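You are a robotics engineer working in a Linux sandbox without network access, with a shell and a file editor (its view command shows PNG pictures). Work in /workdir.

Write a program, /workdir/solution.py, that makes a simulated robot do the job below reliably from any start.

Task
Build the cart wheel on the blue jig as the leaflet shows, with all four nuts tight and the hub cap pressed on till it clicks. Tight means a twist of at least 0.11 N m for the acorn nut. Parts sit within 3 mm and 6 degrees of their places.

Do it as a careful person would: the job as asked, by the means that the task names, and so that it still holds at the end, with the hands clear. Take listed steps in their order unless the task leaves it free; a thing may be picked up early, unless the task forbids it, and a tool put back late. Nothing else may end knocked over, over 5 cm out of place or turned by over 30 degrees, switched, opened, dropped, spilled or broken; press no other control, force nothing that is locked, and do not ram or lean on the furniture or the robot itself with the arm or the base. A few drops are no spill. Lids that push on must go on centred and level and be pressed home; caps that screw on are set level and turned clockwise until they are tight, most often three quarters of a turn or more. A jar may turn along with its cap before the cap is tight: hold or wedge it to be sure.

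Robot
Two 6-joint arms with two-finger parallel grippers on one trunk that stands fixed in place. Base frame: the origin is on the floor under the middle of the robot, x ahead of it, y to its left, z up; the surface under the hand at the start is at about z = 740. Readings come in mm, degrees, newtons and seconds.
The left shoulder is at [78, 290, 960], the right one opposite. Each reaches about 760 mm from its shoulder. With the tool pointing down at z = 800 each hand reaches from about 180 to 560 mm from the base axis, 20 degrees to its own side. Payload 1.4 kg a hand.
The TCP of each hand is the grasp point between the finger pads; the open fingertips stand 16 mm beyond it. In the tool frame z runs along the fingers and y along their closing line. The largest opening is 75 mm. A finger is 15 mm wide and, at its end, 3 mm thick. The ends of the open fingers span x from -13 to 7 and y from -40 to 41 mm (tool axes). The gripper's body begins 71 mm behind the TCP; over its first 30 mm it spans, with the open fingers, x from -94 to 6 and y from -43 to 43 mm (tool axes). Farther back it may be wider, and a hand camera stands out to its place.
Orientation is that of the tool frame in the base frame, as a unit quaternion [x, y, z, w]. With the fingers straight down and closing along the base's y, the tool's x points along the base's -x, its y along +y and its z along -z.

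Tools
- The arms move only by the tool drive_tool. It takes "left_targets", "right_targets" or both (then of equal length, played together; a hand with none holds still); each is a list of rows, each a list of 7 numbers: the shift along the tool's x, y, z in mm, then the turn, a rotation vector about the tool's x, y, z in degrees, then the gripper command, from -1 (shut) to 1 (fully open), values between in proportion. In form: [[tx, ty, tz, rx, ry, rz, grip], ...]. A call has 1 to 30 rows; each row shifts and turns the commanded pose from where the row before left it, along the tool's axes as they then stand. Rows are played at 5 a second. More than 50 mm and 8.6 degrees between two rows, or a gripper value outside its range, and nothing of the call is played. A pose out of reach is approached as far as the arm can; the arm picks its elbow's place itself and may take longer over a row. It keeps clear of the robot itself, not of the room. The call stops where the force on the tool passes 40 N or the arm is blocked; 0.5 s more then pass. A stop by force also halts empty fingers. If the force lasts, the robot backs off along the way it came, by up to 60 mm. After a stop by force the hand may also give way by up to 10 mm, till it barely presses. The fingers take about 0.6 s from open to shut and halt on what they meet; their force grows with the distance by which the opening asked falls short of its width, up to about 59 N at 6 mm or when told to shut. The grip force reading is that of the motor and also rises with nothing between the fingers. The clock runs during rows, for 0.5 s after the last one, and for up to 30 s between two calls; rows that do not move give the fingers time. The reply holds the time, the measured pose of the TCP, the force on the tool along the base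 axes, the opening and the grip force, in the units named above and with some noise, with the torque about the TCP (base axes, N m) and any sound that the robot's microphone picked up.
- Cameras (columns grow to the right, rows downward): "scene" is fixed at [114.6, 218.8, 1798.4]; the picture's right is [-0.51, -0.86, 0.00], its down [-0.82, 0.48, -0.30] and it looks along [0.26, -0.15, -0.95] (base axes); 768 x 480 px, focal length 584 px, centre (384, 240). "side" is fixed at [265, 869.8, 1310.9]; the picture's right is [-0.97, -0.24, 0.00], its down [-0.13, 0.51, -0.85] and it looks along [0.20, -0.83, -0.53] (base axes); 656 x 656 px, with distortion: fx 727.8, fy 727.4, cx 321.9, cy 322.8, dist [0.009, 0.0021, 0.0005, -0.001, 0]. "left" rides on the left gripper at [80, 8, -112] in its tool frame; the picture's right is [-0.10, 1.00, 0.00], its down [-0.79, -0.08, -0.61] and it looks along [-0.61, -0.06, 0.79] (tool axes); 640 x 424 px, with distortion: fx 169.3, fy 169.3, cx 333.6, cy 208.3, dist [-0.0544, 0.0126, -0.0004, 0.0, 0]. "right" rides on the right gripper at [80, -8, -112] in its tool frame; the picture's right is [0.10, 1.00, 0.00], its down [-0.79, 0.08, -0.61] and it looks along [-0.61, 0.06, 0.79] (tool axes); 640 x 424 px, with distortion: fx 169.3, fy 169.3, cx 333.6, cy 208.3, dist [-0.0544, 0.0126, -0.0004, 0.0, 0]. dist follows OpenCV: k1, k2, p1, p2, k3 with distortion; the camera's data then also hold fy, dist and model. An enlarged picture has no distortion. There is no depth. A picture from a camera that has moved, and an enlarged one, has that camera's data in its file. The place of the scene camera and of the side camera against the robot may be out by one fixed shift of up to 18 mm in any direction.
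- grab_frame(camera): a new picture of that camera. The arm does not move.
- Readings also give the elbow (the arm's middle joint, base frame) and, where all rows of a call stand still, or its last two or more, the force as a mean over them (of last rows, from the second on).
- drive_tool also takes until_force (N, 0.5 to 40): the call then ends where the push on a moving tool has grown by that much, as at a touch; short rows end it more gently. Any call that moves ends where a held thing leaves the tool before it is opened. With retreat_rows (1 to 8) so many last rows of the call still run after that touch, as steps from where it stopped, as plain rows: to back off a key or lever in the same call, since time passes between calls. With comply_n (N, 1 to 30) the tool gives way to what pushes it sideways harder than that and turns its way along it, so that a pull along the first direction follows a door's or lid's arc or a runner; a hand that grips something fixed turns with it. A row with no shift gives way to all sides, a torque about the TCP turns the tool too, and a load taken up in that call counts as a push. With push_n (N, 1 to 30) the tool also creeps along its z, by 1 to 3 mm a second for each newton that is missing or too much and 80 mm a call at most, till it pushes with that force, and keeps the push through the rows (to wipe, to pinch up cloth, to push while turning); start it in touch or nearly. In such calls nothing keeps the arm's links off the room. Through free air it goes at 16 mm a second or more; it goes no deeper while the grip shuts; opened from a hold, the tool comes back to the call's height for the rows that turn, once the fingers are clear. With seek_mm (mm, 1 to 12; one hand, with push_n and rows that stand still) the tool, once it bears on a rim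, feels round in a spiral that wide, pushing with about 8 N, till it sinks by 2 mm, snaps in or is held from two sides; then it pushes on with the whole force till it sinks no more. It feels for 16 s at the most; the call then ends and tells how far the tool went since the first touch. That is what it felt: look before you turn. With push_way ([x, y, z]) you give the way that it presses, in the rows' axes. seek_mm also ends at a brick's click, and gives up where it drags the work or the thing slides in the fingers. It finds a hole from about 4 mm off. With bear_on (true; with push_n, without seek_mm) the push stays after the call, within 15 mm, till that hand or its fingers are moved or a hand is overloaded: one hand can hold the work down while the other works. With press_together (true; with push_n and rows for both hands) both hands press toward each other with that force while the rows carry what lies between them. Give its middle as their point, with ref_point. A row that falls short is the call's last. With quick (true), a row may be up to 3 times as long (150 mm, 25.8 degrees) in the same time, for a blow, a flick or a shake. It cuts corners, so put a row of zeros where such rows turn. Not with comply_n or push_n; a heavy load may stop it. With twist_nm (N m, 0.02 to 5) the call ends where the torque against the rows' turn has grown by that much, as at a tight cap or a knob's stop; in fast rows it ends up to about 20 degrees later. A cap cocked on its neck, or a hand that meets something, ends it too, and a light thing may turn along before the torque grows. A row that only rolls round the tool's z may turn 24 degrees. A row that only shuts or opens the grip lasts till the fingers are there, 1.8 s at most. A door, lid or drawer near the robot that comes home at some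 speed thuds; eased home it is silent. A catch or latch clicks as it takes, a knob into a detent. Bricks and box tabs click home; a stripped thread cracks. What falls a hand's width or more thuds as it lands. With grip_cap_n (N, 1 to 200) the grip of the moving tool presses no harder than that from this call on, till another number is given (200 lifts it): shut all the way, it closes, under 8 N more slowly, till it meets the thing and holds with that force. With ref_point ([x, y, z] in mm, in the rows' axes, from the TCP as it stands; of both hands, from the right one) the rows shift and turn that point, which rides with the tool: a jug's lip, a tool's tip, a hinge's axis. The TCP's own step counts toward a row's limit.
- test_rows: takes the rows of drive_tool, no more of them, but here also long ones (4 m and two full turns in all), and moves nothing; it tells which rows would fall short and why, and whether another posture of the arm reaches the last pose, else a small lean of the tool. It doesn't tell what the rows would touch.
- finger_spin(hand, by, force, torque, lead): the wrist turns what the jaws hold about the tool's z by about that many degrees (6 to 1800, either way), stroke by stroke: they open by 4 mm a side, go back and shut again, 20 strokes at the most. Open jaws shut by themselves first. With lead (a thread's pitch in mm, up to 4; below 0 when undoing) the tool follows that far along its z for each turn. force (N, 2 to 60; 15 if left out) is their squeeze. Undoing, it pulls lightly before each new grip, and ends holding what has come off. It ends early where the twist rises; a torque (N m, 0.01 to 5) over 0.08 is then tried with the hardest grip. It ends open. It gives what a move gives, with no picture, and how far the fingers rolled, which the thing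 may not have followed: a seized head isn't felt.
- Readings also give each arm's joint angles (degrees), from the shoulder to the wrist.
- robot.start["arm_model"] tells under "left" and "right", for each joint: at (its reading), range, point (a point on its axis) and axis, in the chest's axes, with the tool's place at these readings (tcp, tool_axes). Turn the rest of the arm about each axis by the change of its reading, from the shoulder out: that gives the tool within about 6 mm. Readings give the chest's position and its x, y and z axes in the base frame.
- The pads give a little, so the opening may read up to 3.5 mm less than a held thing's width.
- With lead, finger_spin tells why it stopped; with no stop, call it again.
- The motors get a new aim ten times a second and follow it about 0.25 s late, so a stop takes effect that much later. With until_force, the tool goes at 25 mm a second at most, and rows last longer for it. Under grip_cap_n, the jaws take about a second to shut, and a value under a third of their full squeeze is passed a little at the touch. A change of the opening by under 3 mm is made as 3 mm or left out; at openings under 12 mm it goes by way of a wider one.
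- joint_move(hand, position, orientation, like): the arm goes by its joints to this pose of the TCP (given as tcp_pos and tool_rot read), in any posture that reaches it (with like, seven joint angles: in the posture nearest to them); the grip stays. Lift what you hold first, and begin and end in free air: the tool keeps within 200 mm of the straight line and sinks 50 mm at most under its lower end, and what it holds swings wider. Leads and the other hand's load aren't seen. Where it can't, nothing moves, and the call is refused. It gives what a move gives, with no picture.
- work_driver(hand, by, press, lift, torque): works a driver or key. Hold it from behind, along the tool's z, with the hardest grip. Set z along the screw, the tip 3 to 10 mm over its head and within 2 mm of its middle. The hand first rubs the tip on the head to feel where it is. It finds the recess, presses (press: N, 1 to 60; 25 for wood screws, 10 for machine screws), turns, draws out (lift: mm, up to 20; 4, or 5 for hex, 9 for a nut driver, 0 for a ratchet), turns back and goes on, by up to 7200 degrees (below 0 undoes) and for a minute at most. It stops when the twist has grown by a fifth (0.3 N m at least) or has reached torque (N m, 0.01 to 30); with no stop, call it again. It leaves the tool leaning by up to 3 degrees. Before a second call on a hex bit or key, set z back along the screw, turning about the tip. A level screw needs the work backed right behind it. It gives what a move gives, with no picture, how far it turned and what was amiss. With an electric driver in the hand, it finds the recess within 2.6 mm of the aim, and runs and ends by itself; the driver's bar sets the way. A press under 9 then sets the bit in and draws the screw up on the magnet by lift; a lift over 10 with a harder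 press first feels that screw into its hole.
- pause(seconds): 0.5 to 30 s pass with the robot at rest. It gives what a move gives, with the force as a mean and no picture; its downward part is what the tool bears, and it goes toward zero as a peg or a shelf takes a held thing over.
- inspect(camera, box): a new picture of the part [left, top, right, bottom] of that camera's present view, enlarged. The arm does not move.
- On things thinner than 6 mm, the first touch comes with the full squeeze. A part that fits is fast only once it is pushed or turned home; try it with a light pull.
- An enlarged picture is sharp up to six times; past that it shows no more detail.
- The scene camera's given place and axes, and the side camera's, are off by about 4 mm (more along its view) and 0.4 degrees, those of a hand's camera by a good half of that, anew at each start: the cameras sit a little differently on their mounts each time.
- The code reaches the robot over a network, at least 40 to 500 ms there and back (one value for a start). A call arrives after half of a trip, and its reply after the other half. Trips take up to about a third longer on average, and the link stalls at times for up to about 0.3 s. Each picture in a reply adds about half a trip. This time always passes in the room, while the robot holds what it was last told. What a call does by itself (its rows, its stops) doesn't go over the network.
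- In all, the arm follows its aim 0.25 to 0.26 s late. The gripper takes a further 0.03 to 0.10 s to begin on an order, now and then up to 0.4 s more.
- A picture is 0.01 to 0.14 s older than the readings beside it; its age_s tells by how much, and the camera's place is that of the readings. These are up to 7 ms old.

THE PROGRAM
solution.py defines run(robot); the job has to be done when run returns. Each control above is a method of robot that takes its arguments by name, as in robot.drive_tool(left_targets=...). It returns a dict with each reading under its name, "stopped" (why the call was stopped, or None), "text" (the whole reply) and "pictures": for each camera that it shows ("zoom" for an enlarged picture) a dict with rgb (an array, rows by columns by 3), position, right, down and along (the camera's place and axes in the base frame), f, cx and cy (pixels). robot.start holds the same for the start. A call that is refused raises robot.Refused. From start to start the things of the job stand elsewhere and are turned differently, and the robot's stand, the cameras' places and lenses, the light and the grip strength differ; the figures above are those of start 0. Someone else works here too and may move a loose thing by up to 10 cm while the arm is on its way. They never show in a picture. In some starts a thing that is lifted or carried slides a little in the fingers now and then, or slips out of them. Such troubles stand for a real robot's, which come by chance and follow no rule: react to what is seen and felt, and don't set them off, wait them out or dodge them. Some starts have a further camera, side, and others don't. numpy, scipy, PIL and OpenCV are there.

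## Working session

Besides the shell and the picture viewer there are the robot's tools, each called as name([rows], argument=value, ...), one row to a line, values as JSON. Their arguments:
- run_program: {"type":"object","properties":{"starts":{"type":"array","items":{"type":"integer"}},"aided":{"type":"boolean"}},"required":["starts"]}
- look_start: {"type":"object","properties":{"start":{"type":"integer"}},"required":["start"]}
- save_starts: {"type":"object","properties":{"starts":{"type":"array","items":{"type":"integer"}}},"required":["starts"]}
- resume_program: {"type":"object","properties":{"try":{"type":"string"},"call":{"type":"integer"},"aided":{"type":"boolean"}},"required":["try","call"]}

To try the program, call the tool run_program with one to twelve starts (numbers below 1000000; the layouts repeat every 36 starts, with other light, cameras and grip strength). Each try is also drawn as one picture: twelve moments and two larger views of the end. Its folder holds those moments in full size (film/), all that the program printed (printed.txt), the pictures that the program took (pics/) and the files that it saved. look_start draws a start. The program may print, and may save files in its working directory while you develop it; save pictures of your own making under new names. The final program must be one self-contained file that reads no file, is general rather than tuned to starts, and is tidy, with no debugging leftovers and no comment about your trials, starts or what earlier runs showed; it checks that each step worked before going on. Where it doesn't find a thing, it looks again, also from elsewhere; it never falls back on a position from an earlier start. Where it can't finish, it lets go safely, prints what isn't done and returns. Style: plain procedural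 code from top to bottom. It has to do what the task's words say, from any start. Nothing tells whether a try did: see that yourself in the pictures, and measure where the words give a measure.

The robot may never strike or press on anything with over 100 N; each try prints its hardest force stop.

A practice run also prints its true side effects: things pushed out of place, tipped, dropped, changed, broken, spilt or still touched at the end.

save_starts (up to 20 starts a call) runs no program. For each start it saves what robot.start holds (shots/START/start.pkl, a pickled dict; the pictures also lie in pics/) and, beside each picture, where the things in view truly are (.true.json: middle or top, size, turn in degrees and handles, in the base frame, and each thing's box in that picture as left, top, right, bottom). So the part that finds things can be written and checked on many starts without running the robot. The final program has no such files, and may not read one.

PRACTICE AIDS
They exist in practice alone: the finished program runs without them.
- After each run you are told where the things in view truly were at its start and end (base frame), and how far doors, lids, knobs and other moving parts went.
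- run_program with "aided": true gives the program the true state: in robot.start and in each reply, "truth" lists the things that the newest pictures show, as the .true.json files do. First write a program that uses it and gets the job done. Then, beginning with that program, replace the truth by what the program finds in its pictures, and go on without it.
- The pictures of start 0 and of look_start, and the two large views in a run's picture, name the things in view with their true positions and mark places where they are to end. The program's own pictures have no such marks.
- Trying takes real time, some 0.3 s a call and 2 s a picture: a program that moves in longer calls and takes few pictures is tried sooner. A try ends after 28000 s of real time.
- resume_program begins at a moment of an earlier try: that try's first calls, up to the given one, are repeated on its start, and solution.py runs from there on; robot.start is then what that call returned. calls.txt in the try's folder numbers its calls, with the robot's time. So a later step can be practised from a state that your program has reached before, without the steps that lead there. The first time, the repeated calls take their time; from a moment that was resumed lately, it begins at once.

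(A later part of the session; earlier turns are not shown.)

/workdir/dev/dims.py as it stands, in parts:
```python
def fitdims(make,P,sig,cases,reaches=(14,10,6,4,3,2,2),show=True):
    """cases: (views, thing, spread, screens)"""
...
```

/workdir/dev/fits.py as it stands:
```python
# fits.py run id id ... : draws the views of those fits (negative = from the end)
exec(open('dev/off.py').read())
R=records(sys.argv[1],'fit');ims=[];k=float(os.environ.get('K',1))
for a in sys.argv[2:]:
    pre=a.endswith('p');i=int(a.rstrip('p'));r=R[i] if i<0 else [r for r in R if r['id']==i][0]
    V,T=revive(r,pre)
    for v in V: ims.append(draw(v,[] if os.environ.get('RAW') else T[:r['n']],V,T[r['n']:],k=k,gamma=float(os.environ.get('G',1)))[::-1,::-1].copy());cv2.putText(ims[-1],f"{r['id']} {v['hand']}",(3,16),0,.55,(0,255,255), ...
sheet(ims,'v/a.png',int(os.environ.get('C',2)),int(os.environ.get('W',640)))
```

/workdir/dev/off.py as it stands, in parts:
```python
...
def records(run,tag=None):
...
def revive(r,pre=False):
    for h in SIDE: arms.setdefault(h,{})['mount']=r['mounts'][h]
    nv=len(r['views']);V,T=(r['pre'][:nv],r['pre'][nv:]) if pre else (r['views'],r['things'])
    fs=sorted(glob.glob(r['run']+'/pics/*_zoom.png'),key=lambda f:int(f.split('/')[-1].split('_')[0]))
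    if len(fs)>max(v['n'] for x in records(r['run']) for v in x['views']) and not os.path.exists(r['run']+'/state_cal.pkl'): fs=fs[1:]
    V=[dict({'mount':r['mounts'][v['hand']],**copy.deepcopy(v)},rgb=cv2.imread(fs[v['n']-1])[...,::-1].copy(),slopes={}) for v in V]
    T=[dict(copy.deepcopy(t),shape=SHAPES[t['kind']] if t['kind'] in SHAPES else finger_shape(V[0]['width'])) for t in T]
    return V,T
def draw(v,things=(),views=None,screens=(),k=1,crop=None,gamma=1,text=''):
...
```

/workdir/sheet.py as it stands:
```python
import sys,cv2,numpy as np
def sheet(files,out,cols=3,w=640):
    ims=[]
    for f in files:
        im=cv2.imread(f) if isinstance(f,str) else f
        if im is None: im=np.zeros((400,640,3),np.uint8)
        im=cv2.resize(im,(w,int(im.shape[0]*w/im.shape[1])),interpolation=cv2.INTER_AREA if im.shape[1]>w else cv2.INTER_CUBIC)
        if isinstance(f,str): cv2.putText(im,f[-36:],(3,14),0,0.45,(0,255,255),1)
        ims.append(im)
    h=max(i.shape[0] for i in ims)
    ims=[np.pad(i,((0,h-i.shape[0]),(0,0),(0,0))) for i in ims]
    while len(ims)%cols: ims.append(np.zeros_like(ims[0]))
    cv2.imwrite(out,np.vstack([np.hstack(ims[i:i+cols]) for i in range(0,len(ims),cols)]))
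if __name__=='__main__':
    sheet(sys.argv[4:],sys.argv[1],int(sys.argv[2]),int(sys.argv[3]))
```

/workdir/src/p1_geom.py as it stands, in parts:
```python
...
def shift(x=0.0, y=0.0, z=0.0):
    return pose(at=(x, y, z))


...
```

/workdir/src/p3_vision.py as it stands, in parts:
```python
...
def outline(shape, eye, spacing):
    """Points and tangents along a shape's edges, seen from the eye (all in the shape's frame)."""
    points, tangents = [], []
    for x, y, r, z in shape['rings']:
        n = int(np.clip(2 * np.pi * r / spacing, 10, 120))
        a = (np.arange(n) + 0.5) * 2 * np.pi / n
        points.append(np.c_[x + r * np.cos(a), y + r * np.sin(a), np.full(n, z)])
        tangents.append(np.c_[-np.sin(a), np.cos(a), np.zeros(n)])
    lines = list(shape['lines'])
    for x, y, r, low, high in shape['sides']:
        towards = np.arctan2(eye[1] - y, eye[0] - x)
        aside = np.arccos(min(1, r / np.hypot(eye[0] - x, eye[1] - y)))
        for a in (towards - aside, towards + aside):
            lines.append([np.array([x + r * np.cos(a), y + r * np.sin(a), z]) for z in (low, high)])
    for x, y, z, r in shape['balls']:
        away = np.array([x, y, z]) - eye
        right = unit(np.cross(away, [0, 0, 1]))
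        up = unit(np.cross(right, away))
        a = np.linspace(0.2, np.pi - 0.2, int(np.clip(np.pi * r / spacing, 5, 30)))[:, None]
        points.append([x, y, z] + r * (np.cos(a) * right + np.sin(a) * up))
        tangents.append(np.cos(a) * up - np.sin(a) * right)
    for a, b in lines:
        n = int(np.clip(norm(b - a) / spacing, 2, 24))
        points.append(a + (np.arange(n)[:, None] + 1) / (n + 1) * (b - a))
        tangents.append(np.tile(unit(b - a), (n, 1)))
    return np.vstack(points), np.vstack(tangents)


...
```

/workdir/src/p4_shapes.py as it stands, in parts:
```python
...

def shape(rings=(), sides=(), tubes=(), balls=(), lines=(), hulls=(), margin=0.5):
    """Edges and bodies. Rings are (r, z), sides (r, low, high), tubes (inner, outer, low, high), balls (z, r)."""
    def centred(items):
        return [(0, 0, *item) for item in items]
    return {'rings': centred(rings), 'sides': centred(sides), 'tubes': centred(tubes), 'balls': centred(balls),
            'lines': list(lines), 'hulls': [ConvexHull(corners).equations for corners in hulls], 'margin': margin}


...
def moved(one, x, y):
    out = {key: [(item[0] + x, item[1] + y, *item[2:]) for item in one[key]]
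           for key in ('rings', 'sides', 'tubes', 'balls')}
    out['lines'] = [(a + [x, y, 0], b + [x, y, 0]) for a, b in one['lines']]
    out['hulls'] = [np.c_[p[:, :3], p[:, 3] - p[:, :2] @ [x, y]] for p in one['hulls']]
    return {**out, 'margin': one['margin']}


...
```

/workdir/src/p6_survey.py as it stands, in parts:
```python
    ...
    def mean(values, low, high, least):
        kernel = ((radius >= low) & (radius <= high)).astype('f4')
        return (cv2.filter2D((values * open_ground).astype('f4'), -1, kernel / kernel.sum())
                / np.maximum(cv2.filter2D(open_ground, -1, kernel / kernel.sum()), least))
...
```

View /workdir/runs/020_start8/film.png

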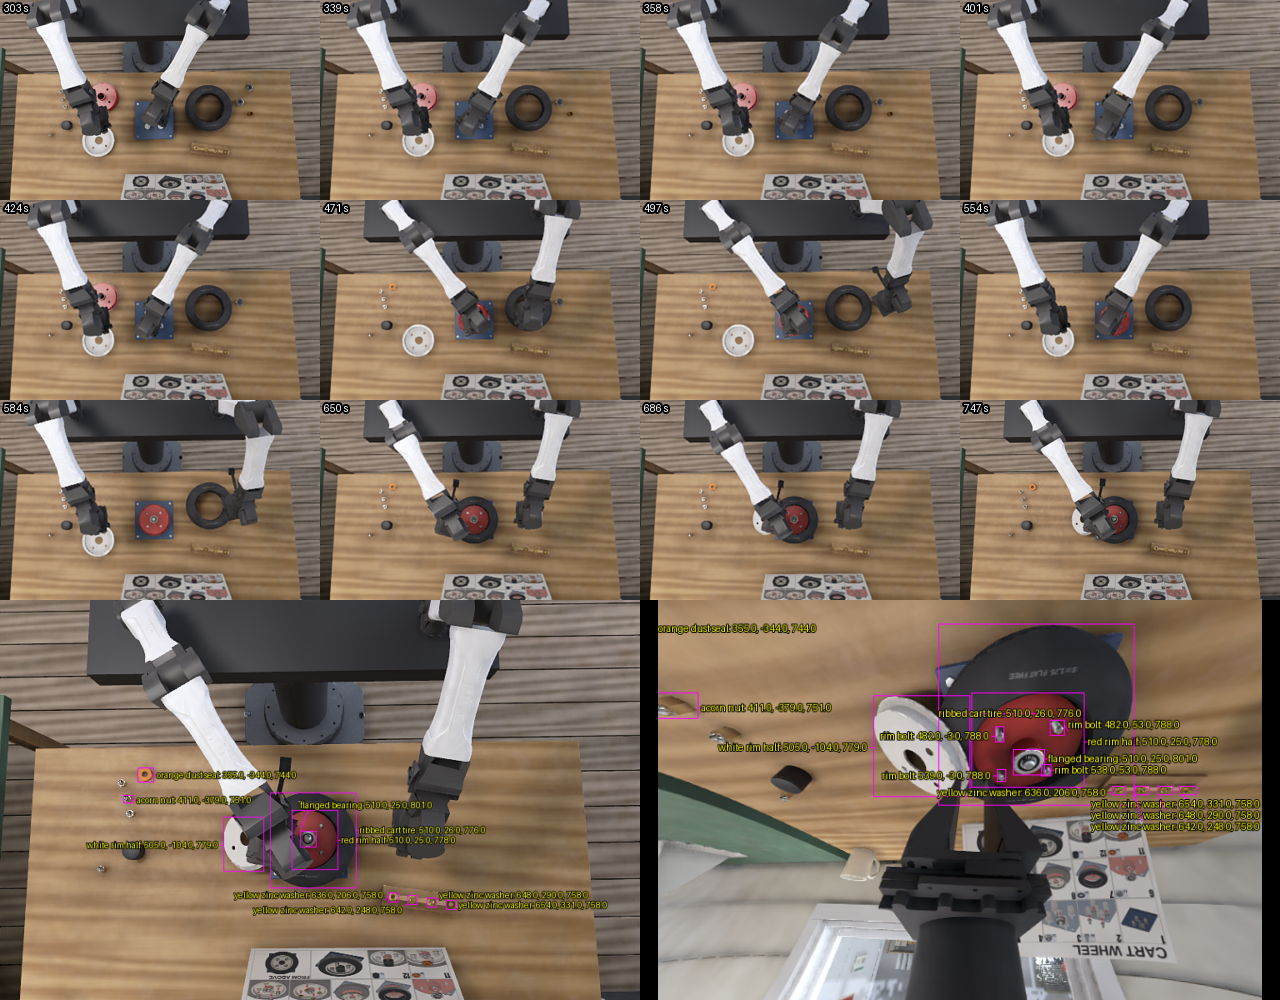

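```bash
cd /workdir && sed -n '/STEP 9/,$p' runs/020_start8/log.txt | head -16 | sed 's/  */ /g' | cut -c1-230; python - <<'E'
import sys; sys.argv=['x']
exec(open('dev/off.py').read())
R=records('020_start8','fit')
print([(r['id'],r['call'],r['things'][0]['kind'][:3]) for r in R if 440<r['call']<500])
E
cat dev/off.py
```

```text
[474|614s] STEP 9 ('white rim half',)
[474|614s] grasp white rim half (np.float64(-2.389522724508767), 'right', np.int64(-15), 12, -1)
[476|620s] find_again white rim half 0.87 286 [ -5.39 -0.59 -11.44 -0.06 1.35 -0.37]
[476|620s] grasp white rim half (np.float64(-2.1794664565176833), 'right', np.int64(-10), 12, -1)
[479|627s] find_again white rim half 0.81 282 [ 1.01 1.63 -0.13 -0.57 0.66 0.25]
[484|632s] find_again white rim half 0.76 273 [-1.02 0.29 -1.49 -0.53 0.77 -0.16]
[490|638s] at grasp [-3.13 -0.12 -1.91 -0.15 1.02 -0.08]
[491|640s] closed 8.30 [-2.68 0.06 -2.04 -0.07 0.91 -0.25] [-6.2 0.1 0.2]
[493|642s] in hand 7.80 0.23 257 [-0. -0. 0. 0. 0. -0.]
[497|650s] sight 53 [('tyr', 0.57, 208), ('whi', 0.33, 381)] [-0. -0. 0. 0. 0. -0.] [ 0.38 -0.7 -3.54] [-5.72 0.48 -3.49]
[498|654s] >> stopped in row 11 (right hand): the held thing left the tool; the commanded pose is now the measured one
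[500|654s] sight 56 [('upp', 0.37, 104), ('tyr', 0.55, 147), ('whi', 0.23, 417)] [-0. -0. 0. 0. 0. -0.] [-1.35 -3.6 0.05] [-0.21 0.38 0.41]
[503|659s] line 3 -0.83 [-1.5 1.29 -2.83 -0.45 -0.3 -0.23]
[505|659s] sight 59 [('tyr', 0.58, 168), ('whi', 0.24, 447)] [-0. -0. 0. 0. 0. -0.] [ 0.17 -0.09 -0. ] [3.46 2.5 0.88]
[508|663s] line 3 0.71 [-1.51 2.06 -1.29 0.08 -0.55 0.23]
[510|663s] sight 62 [('tyr', 0.6, 174), ('whi', 0.25, 449)] [-0. -0. 0. 0. 0. -0.] [ 0.09 0.05 -0.21] [-0.21 0.64 -1.7 ]
[(26, 444, 'tyr'), (27, 447, 'jig'), (28, 447, 'tyr'), (29, 447, 'tyr'), (30, 450, 'jig'), (31, 450, 'tyr'), (32, 455, 'jig'), (33, 455, 'tyr'), (34, 460, 'jig'), (35, 460, 'tyr'), (36, 460, 'tyr'), (37, 464, 'jig'), (38, 464, 'tyr'), (39, 464, 'tyr'), (40, 467, 'jig'), (41, 467, 'tyr'), (42, 470, 'jig'), (43, 470, 'tyr'), (44, 474, 'jig'), (45, 474, 'tyr'), (46, 476, 'whi'), (47, 479, 'whi'), (48, 484, 'whi'), (49, 493, 'whi'), (50, 493, 'whi'), (51, 497, 'jig'), (52, 497, 'whi'), (53, 497, 'whi')]
# offline helpers
import sys,glob,pickle,copy,time,os
os.chdir('/workdir');sys.path.insert(0,'/workdir')
for _f in sorted(glob.glob('src/p[0-9]*.py')): exec(compile(open(_f).read(),_f,'exec'))
for _f in glob.glob('v/[ab].png'): os.remove(_f)
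np.set_printoptions(precision=2,suppress=True,linewidth=200)
from sheet import sheet
def dbg(*a): print(*[f'{x:.2f}' if isinstance(x,(float,np.floating)) else x for x in a])
def keep(*a,**k): pass
import functools
@functools.lru_cache(None)
def records(run,tag=None):
    run=run if run.startswith('runs') else 'runs/'+run;out=[]
    with open(run+'/views.pkl','rb') as f:
        while True:
            try: r=pickle.load(f)
            except (EOFError,pickle.UnpicklingError): break
            r['run']=run
            if tag in (None,r['tag']): out.append(r)
    return out
def revive(r,pre=False):
    for h in SIDE: arms.setdefault(h,{})['mount']=r['mounts'][h]
    nv=len(r['views']);V,T=(r['pre'][:nv],r['pre'][nv:]) if pre else (r['views'],r['things'])
    fs=sorted(glob.glob(r['run']+'/pics/*_zoom.png'),key=lambda f:int(f.split('/')[-1].split('_')[0]))
    if len(fs)>max(v['n'] for x in records(r['run']) for v in x['views']) and not os.path.exists(r['run']+'/state_cal.pkl'): fs=fs[1:]
    V=[dict({'mount':r['mounts'][v['hand']],**copy.deepcopy(v)},rgb=cv2.imread(fs[v['n']-1])[...,::-1].copy(),slopes={}) for v in V]
    T=[dict(copy.deepcopy(t),shape=SHAPES[t['kind']] if t['kind'] in SHAPES else finger_shape(V[0]['width'])) for t in T]
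    return V,T
def draw(v,things=(),views=None,screens=(),k=1,crop=None,gamma=1,text=''):
    im=(255*(v['rgb'][...,::-1]/255.)**gamma).astype('u1');im=cv2.resize(im,None,fx=k,fy=k,interpolation=cv2.INTER_CUBIC);views=views or [v];box=None
    for t in things:
        sc=[*things,*screens]+([fingers_of(u) for u in views] if t['kind']!='fingers' else [])
        p,s,n=visible_edges(v,t,views,sc)
        if not len(p): continue
        d,w=nearest_edges(v,s,n,2)
        for u,g in zip(s,(abs(d)<1.3)&(w>.5)): cv2.circle(im,tuple(int(x) for x in (u+.5)*k*8-4),8,(0,255,0) if g else (255,0,255),-1,cv2.LINE_AA,3)
        if t is crop: box=s
    if box is not None:
        lo,hi=box.min(0)*k,box.max(0)*k;m=(lo+hi)/2;r=int((hi-lo).max()*.7+10);im=cv2.getRectSubPix(im,(2*r,2*r),(float(m[0]),float(m[1])))
        im=cv2.resize(im,(400,400),interpolation=cv2.INTER_AREA if r>200 else cv2.INTER_CUBIC)
    cv2.putText(im,f"{v['call']} {text}",(3,16),0,.55,(0,255,255),1);return im
```

```bash
cd /workdir && W=700 python dev/fits.py 020_start8 48 49p 53 45
```

```text
(no output)
```

View /workdir/v/a.png

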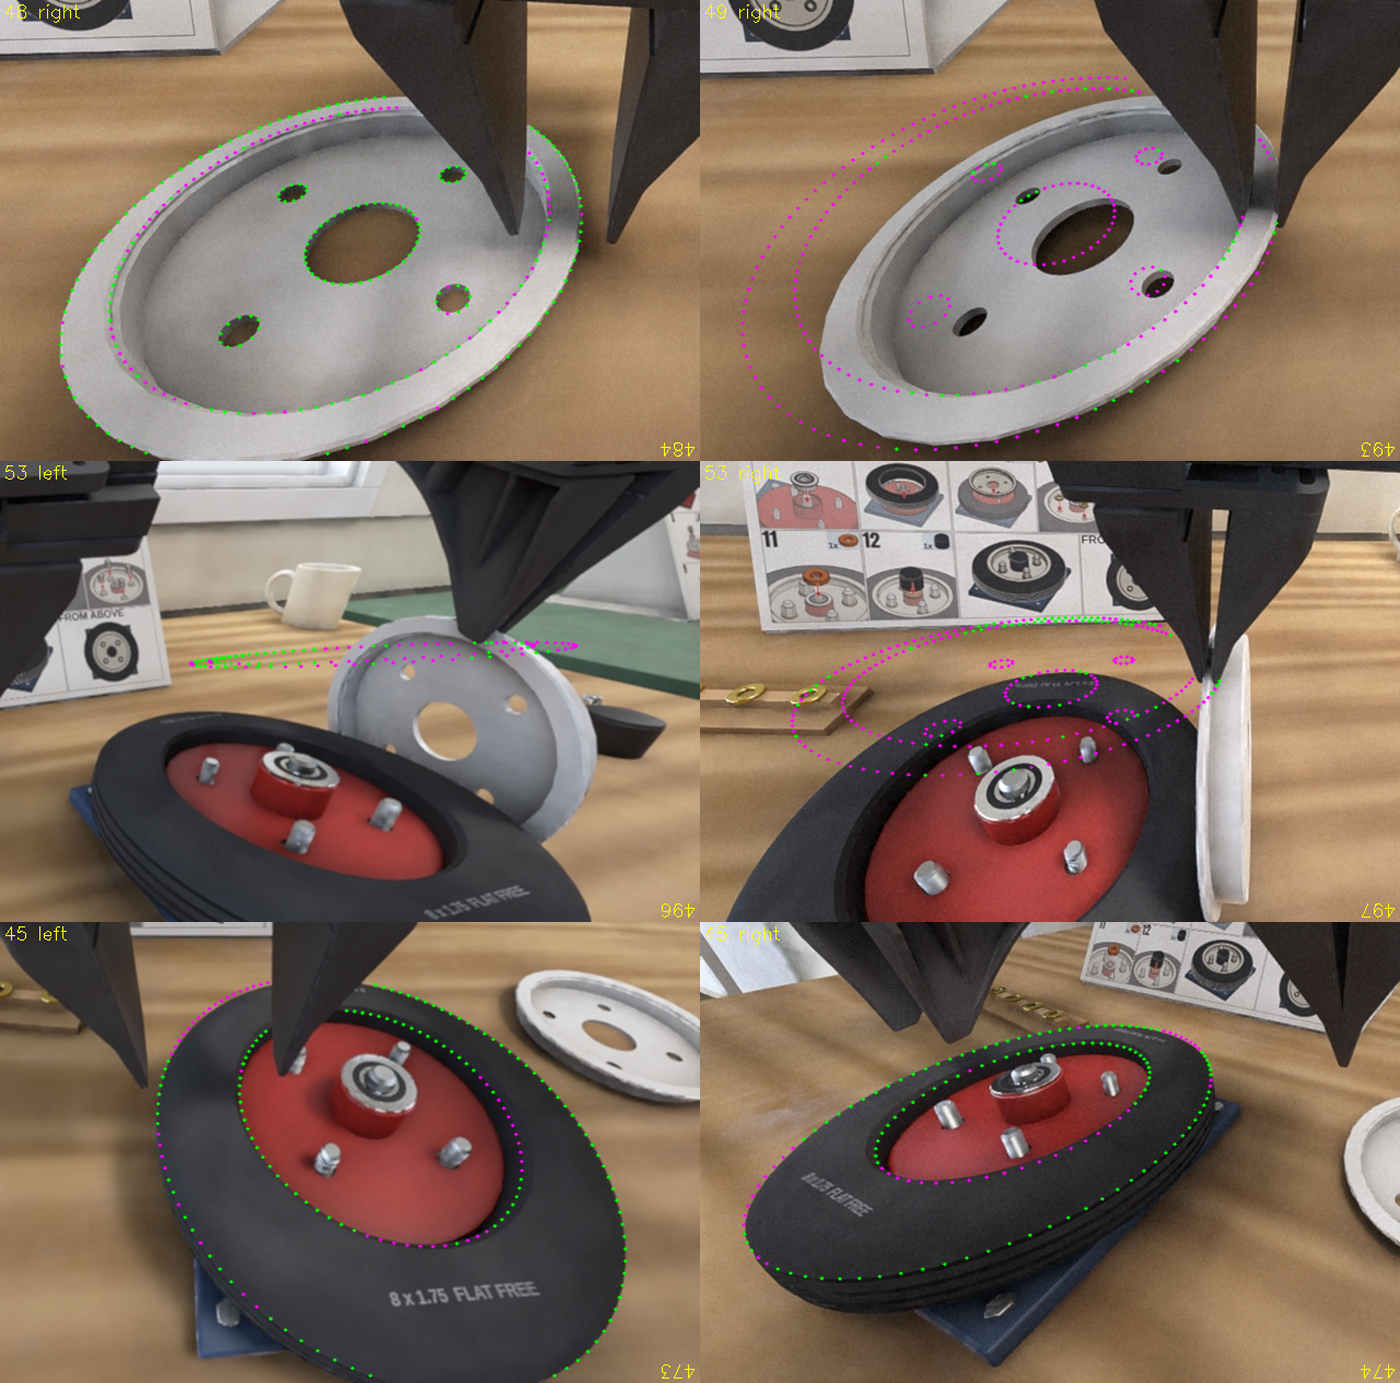

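```bash
cd /workdir && cat dev/dims.py; python - <<'E'
import json,glob
f=sorted(glob.glob('shots/8/*.true.json')+glob.glob('shots/8/pics/*.true.json'))
seen=set()
for x in f:
    d=json.load(open(x))
    for t in (d if isinstance(d,list) else d.get('things',d)):
        if t['name'] not in seen: seen.add(t['name']); print({k:v for k,v in t.items() if k!='box'})
E
```

```text
def fitdims(make,P,sig,cases,reaches=(14,10,6,4,3,2,2),show=True):
    """cases: (views, thing, spread, screens)"""
    keys=[k for k in P if sig.get(k,sig['*'])>0];P=dict(P);P0=dict(P);n=len(keys)
    start=[c[1]['pose'].copy() for c in cases]
    for reach in reaches:
        S=make(P);dS=[make({**P,k:P[k]+1e-5}) for k in keys];R=[];
        for ci,(views,t,spread,screens) in enumerate(cases):
            t['shape']=S
            for v in views:
                sc=list(screens)+([fingers_of(u) for u in views] if t['kind']!='fingers' else [])
                pts,spots,nor=visible_edges(v,t,views,sc)
                if not len(pts): continue
                eye=eye_of(v);pl=place_of(t,views);le=apply(inv(pl),eye[:3,3]);sp=7*norm(le)/v['f'];allp=outline(S,le,sp)[0]
                idx=norm(apply(inv(pl),pts)[:,None]-allp[None],axis=2).argmin(1)
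                seen=apply(inv(eye),pts);pull=(np.c_[nor,-(nor*seen[:,:2]).sum(1)/seen[:,2]]*v['f']/seen[:,2:])@eye[:3,:3].T
                J=np.zeros((len(pts),n+6*len(cases)))
                for j,s in enumerate(dS):
                    o=outline(s,le,sp)[0]
                    if o.shape==allp.shape: J[:,j]=(((o-allp)[idx]/1e-5)@pl[:3,:3].T*pull).sum(1)
                J[:,n+6*ci:n+6*ci+6]=pose_rows(pl,pts,pull);R.append((J,*nearest_edges(v,spots,nor,reach)))
        J,d,w=(np.concatenate(c) for c in zip(*R))
        firm=np.r_[[sig.get(k,sig['*']) for k in keys],np.concatenate([np.maximum(c[2],1e-3) for c in cases])]**-2.
        back=np.r_[[P0[k]-P[k] for k in keys],-np.concatenate([untwist(inv(s)@c[1]['pose']) for s,c in zip(start,cases)])]
        x=np.zeros(len(firm));b=max(reach/3,.8)
        for _ in range(6):
            W=.3*w/(1+((d-J@x)/b)**2)**2/b**2;H=J.T@(J*W[:,None])+np.diag(firm);x=np.linalg.solve(H,J.T@(W*d)+firm*back)
        for k,dx in zip(keys,x): P[k]+=dx
        for ci,c in enumerate(cases): c[1]['pose']=c[1]['pose']@twist(x[n+6*ci:n+6*ci+6])
    sd=np.sqrt(np.diag(inv(H)))
    if show: print(' '.join(f'{k}={P[k]:.2f}({s:.2f})' for k,s in zip(keys,sd)),'match %.2f'%(w*(abs(d-J@x)<1.3)).mean())
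    for c in cases: c[1]['shape']=make(P)
    return P
```

```bash
cd /workdir && python - <<'E'
exec(open('dev/off.py').read())
R=records('020_start8','fit')
r=[r for r in R if r['id']==53][0];V,T=revive(r)
a=V[1]['rgb'][::-1,::-1,::-1];h,w=a.shape[:2];print(a.shape)
c=cv2.resize(a[int(h*.3):,int(w*.65):int(w*.85)],None,fx=3,fy=3,interpolation=cv2.INTER_CUBIC)
r=[r for r in R if r['id']==49][0];V,T=revive(r)
a=V[0]['rgb'][::-1,::-1,::-1];h,w=a.shape[:2]
d=cv2.resize(a[int(h*.3):,int(w*.45):int(w*.9)],None,fx=3,fy=3,interpolation=cv2.INTER_CUBIC)
cv2.imwrite('v/a.png',np.hstack([c,d]))
E
```

```text
(422, 640, 3)
```

View /workdir/v/a.png

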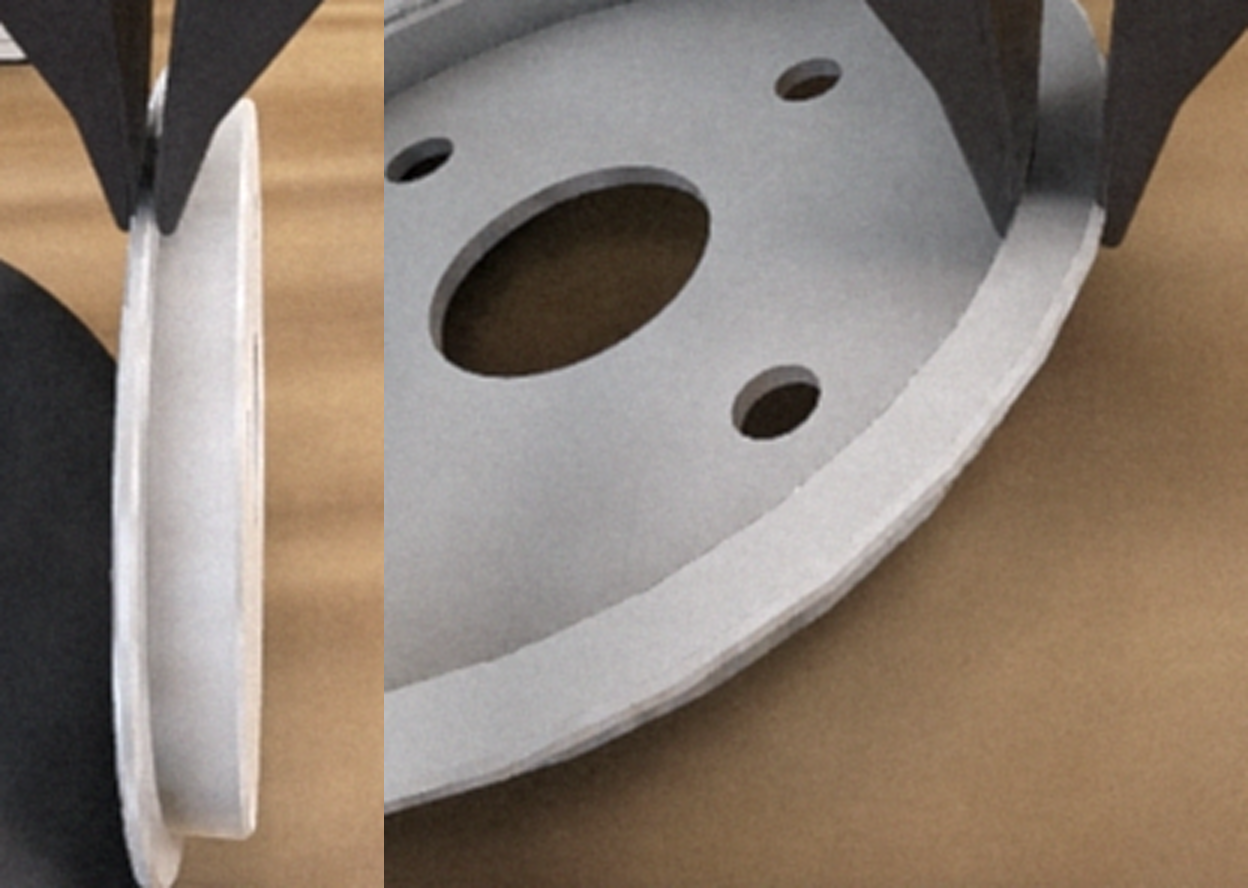

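```bash
cd /workdir && ls shots | head -30 | tr '\n' ' '; f=$(find shots -name "*scene*.true.json" | head -1); echo $f; python - <<E
import json
d=json.load(open('$f'))
seen=set()
for t in (d if isinstance(d,list) else d.get('things',d)):
    if t['name'] not in seen: seen.add(t['name']); print({k:v for k,v in t.items() if k not in('box',)})
E
python - <<'E'
exec(open('dev/off.py').read());exec(open('dev/dims.py').read())
R=records('020_start8','fit')
cases=[]
for r in R:
    if r['things'][0]['kind']=='tyre' and r['id'] in (23,24,25,26,29,33,36,45):
        V,T=revive(r);cases.append((V,T[0],np.array([2,2,0.01 if r['id']==45 else 2,1,1,0]),T[1:]))
        if r['id']==45: T[0]['pose']=T[0]['seat'].copy()
def make(P): return shape(rings=[(P['ri'],P['zl']),(P['ri2'],P['zt']),(P['ro'],P['zo'])],tubes=[(63,P['ro']-.5,6,P['zo']),(63,85,1.5,P['zt']-.5)])
P=fitdims(make,dict(ri=63,zl=1.5,ri2=63,zt=41,ro=101,zo=36),{'*':3},cases)
sheet([draw(v,[c[1]],c[0],c[3],gamma=.55)[::-1,::-1].copy() for c in (cases[0],cases[3],cases[4],cases[-1]) for v in c[0]],'v/a.png',2,700)
E
```

```text
0 1 10 11 12 13 14 15 16 17 18 19 2 3 4 5 6 7 8 9 shots/3/pics/000_scene.true.json
{'name': 'red rim half', 'centre': [383.0, -173.0, 766.0], 'size': [140.0, 140.0, 53.0], 'yaw': -85.0, 'tilt': 0, 'foot_top_z': [740.0, 793.0]}
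{'name': 'white rim half', 'centre': [598.0, -157.0, 748.0], 'size': [140.0, 140.0, 16.0], 'yaw': -76.0, 'tilt': 0, 'foot_top_z': [740.0, 755.0]}
{'name': 'ribbed cart tire', 'centre': [417.0, 300.0, 761.0], 'size': [206.0, 206.0, 42.0], 'yaw': -87.0, 'tilt': 0, 'foot_top_z': [740.0, 782.0]}
{'name': 'flanged bearing', 'centre': [337.0, 469.0, 746.0], 'size': [33.0, 33.0, 12.0], 'yaw': -110.0, 'tilt': 0, 'foot_top_z': [740.0, 752.0]}
{'name': 'brass spacer', 'centre': [591.0, 460.0, 754.0], 'size': [19.0, 19.0, 29.0], 'yaw': -108.0, 'tilt': 0, 'foot_top_z': [740.0, 769.0]}
{'name': 'orange dust seal', 'centre': [371.0, -324.0, 744.0], 'size': [32.0, 32.0, 8.0], 'yaw': -114.0, 'tilt': 0, 'foot_top_z': [740.0, 748.0]}
{'name': 'rim bolt', 'centre': [322.0, 89.0, 751.0], 'size': [13.0, 15.0, 22.0], 'yaw': -116.0, 'tilt': 0, 'foot_top_z': [740.0, 762.0]}
{'name': 'yellow zinc washer', 'centre': [668.0, 258.0, 758.0], 'size': [19.0, 19.0, 3.0], 'yaw': -96.0, 'tilt': 0, 'foot_top_z': [757.0, 760.0]}
{'name': 'acorn nut', 'centre': [530.0, -269.0, 751.0], 'size': [14.0, 16.0, 23.0], 'yaw': 32.0, 'tilt': 0, 'foot_top_z': [740.0, 763.0]}
ri=63.65(0.24) zl=2.11(0.29) ri2=62.86(0.07) zt=40.85(0.13) ro=101.22(0.07) zo=34.31(0.14) match 0.70
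```

View /workdir/v/a.png

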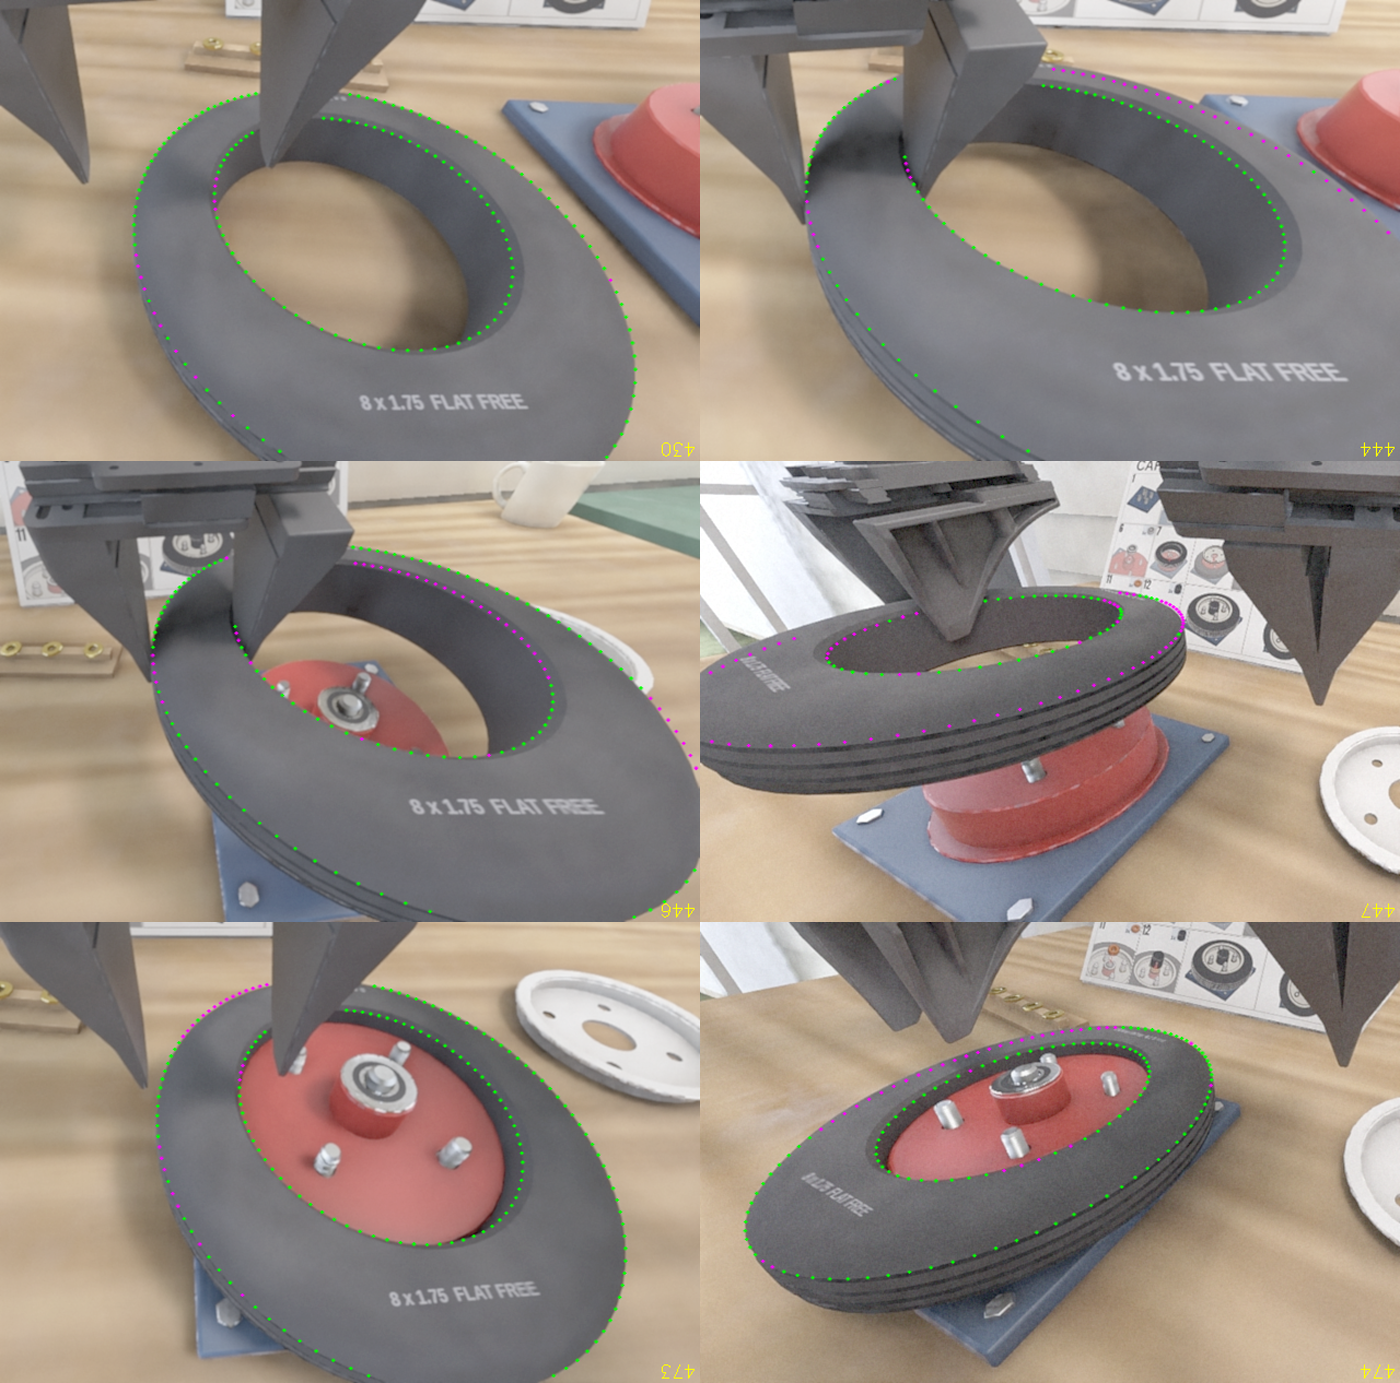

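```bash
cd /workdir && python - <<'E'
p='src/p3_vision.py'; s=open(p).read()
s=s.replace('''    lines = list(shape['lines'])
''','''    for profile in shape['profiles']:
        n = int(np.clip(2 * np.pi * profile[:, 0].mean() / spacing, 10, 120))
        a = (np.arange(n)[:, None] + 0.5) * 2 * np.pi / n
        (r, z), (dr, dz) = profile.T, (np.roll(profile, -1, 0) - profile).T
        facing = (eye[0] * np.cos(a) + eye[1] * np.sin(a) - r) * dz - (eye[2] - z) * dr > 0
        turn, corner = np.nonzero(facing != np.roll(facing, 1, 1))
        points.append(np.c_[r[corner] * np.cos(a[turn, 0]), r[corner] * np.sin(a[turn, 0]), z[corner]])
        tangents.append(np.c_[-np.sin(a[turn]), np.cos(a[turn]), np.zeros(len(turn))])
    lines = list(shape['lines'])
''')
open(p,'w').write(s)
p='src/p4_shapes.py'; s=open(p).read()
s=s.replace('''def shape(rings=(), sides=(), tubes=(), balls=(), lines=(), hulls=(), margin=0.5):
    """Edges and bodies. Rings are (r, z), sides (r, low, high), tubes (inner, outer, low, high), balls (z, r)."""''','''def shape(rings=(), sides=(), tubes=(), balls=(), lines=(), hulls=(), profiles=(), margin=0.5):
    """Edges and bodies. Rings are (r, z), sides (r, low, high), tubes (inner, outer, low, high), balls (z, r);
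    a profile lists the (r, z) of a rounded ring's cross-section."""''')
s=s.replace("""'lines': list(lines), 'hulls': [ConvexHull(corners).equations for corners in hulls], 'margin': margin}""","""'lines': list(lines), 'hulls': [ConvexHull(corners).equations for corners in hulls],
            'profiles': [np.array(profile, float) for profile in profiles], 'margin': margin}""")
s=s.replace("return {**out, 'margin': one['margin']}","return {**one, **out}")
open(p,'w').write(s)
E
python - <<'E'
exec(open('dev/off.py').read());exec(open('dev/dims.py').read())
R=records('020_start8','fit')
cases=[]
for r in R:
    if r['things'][0]['kind']=='tyre' and r['id'] in (23,24,25,26,29,33,36,45):
        V,T=revive(r);cases.append((V,T[0],np.array([2,2,0.01 if r['id']==45 else 2,1,1,0]),T[1:]))
        if r['id']==45: T[0]['pose']=T[0]['seat']@shift(z=.8)
def make(P):
    up=[(P['r4'],P['z4']),(P['r3'],P['z3']),(92,P['z2']),(82,P['z1']),(P['rc'],P['z0']),(P['ri'],P['zi'])]
    return shape(profiles=[up+[(r,42-z) for r,z in up[::-1]]],tubes=[(64,100,9,33),(64,85,3,39)])
P=fitdims(make,dict(ri=63,zi=40,rc=66,z0=42,z1=41.5,z2=39,r3=100,z3=35,r4=103,z4=30),{'*':2},cases,reaches=(10,10,6,6,4,3,2,2))
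print([(c[1]['pose'][:3,3]) for c in cases])
sheet([draw(v,[c[1]],c[0],c[3],gamma=.55)[::-1,::-1].copy() for c in (cases[3],cases[4],cases[-1]) for v in c[0]][1:],'v/a.png',2,600)
E
```

```text
ri=62.94(0.09) zi=39.22(0.15) rc=65.10(0.47) z0=41.39(0.32) z1=41.50(2.00) z2=39.89(0.09) r3=98.85(0.70) z3=34.88(0.63) r4=101.27(0.09) z4=32.24(0.15) match 0.94
[array([471.53, 256.24, 737.79]), array([472.08, 256.24, 742.48]), array([472.27, 256.42, 741.83]), array([  4.64, -80.54,  36.1 ]), array([  4.11, -80.74,  36.46]), array([  1.31, -80.81,  36.07]), array([  0.94, -80.76,  36.26]), array([514.48,  11.88, 753.5 ])]
```

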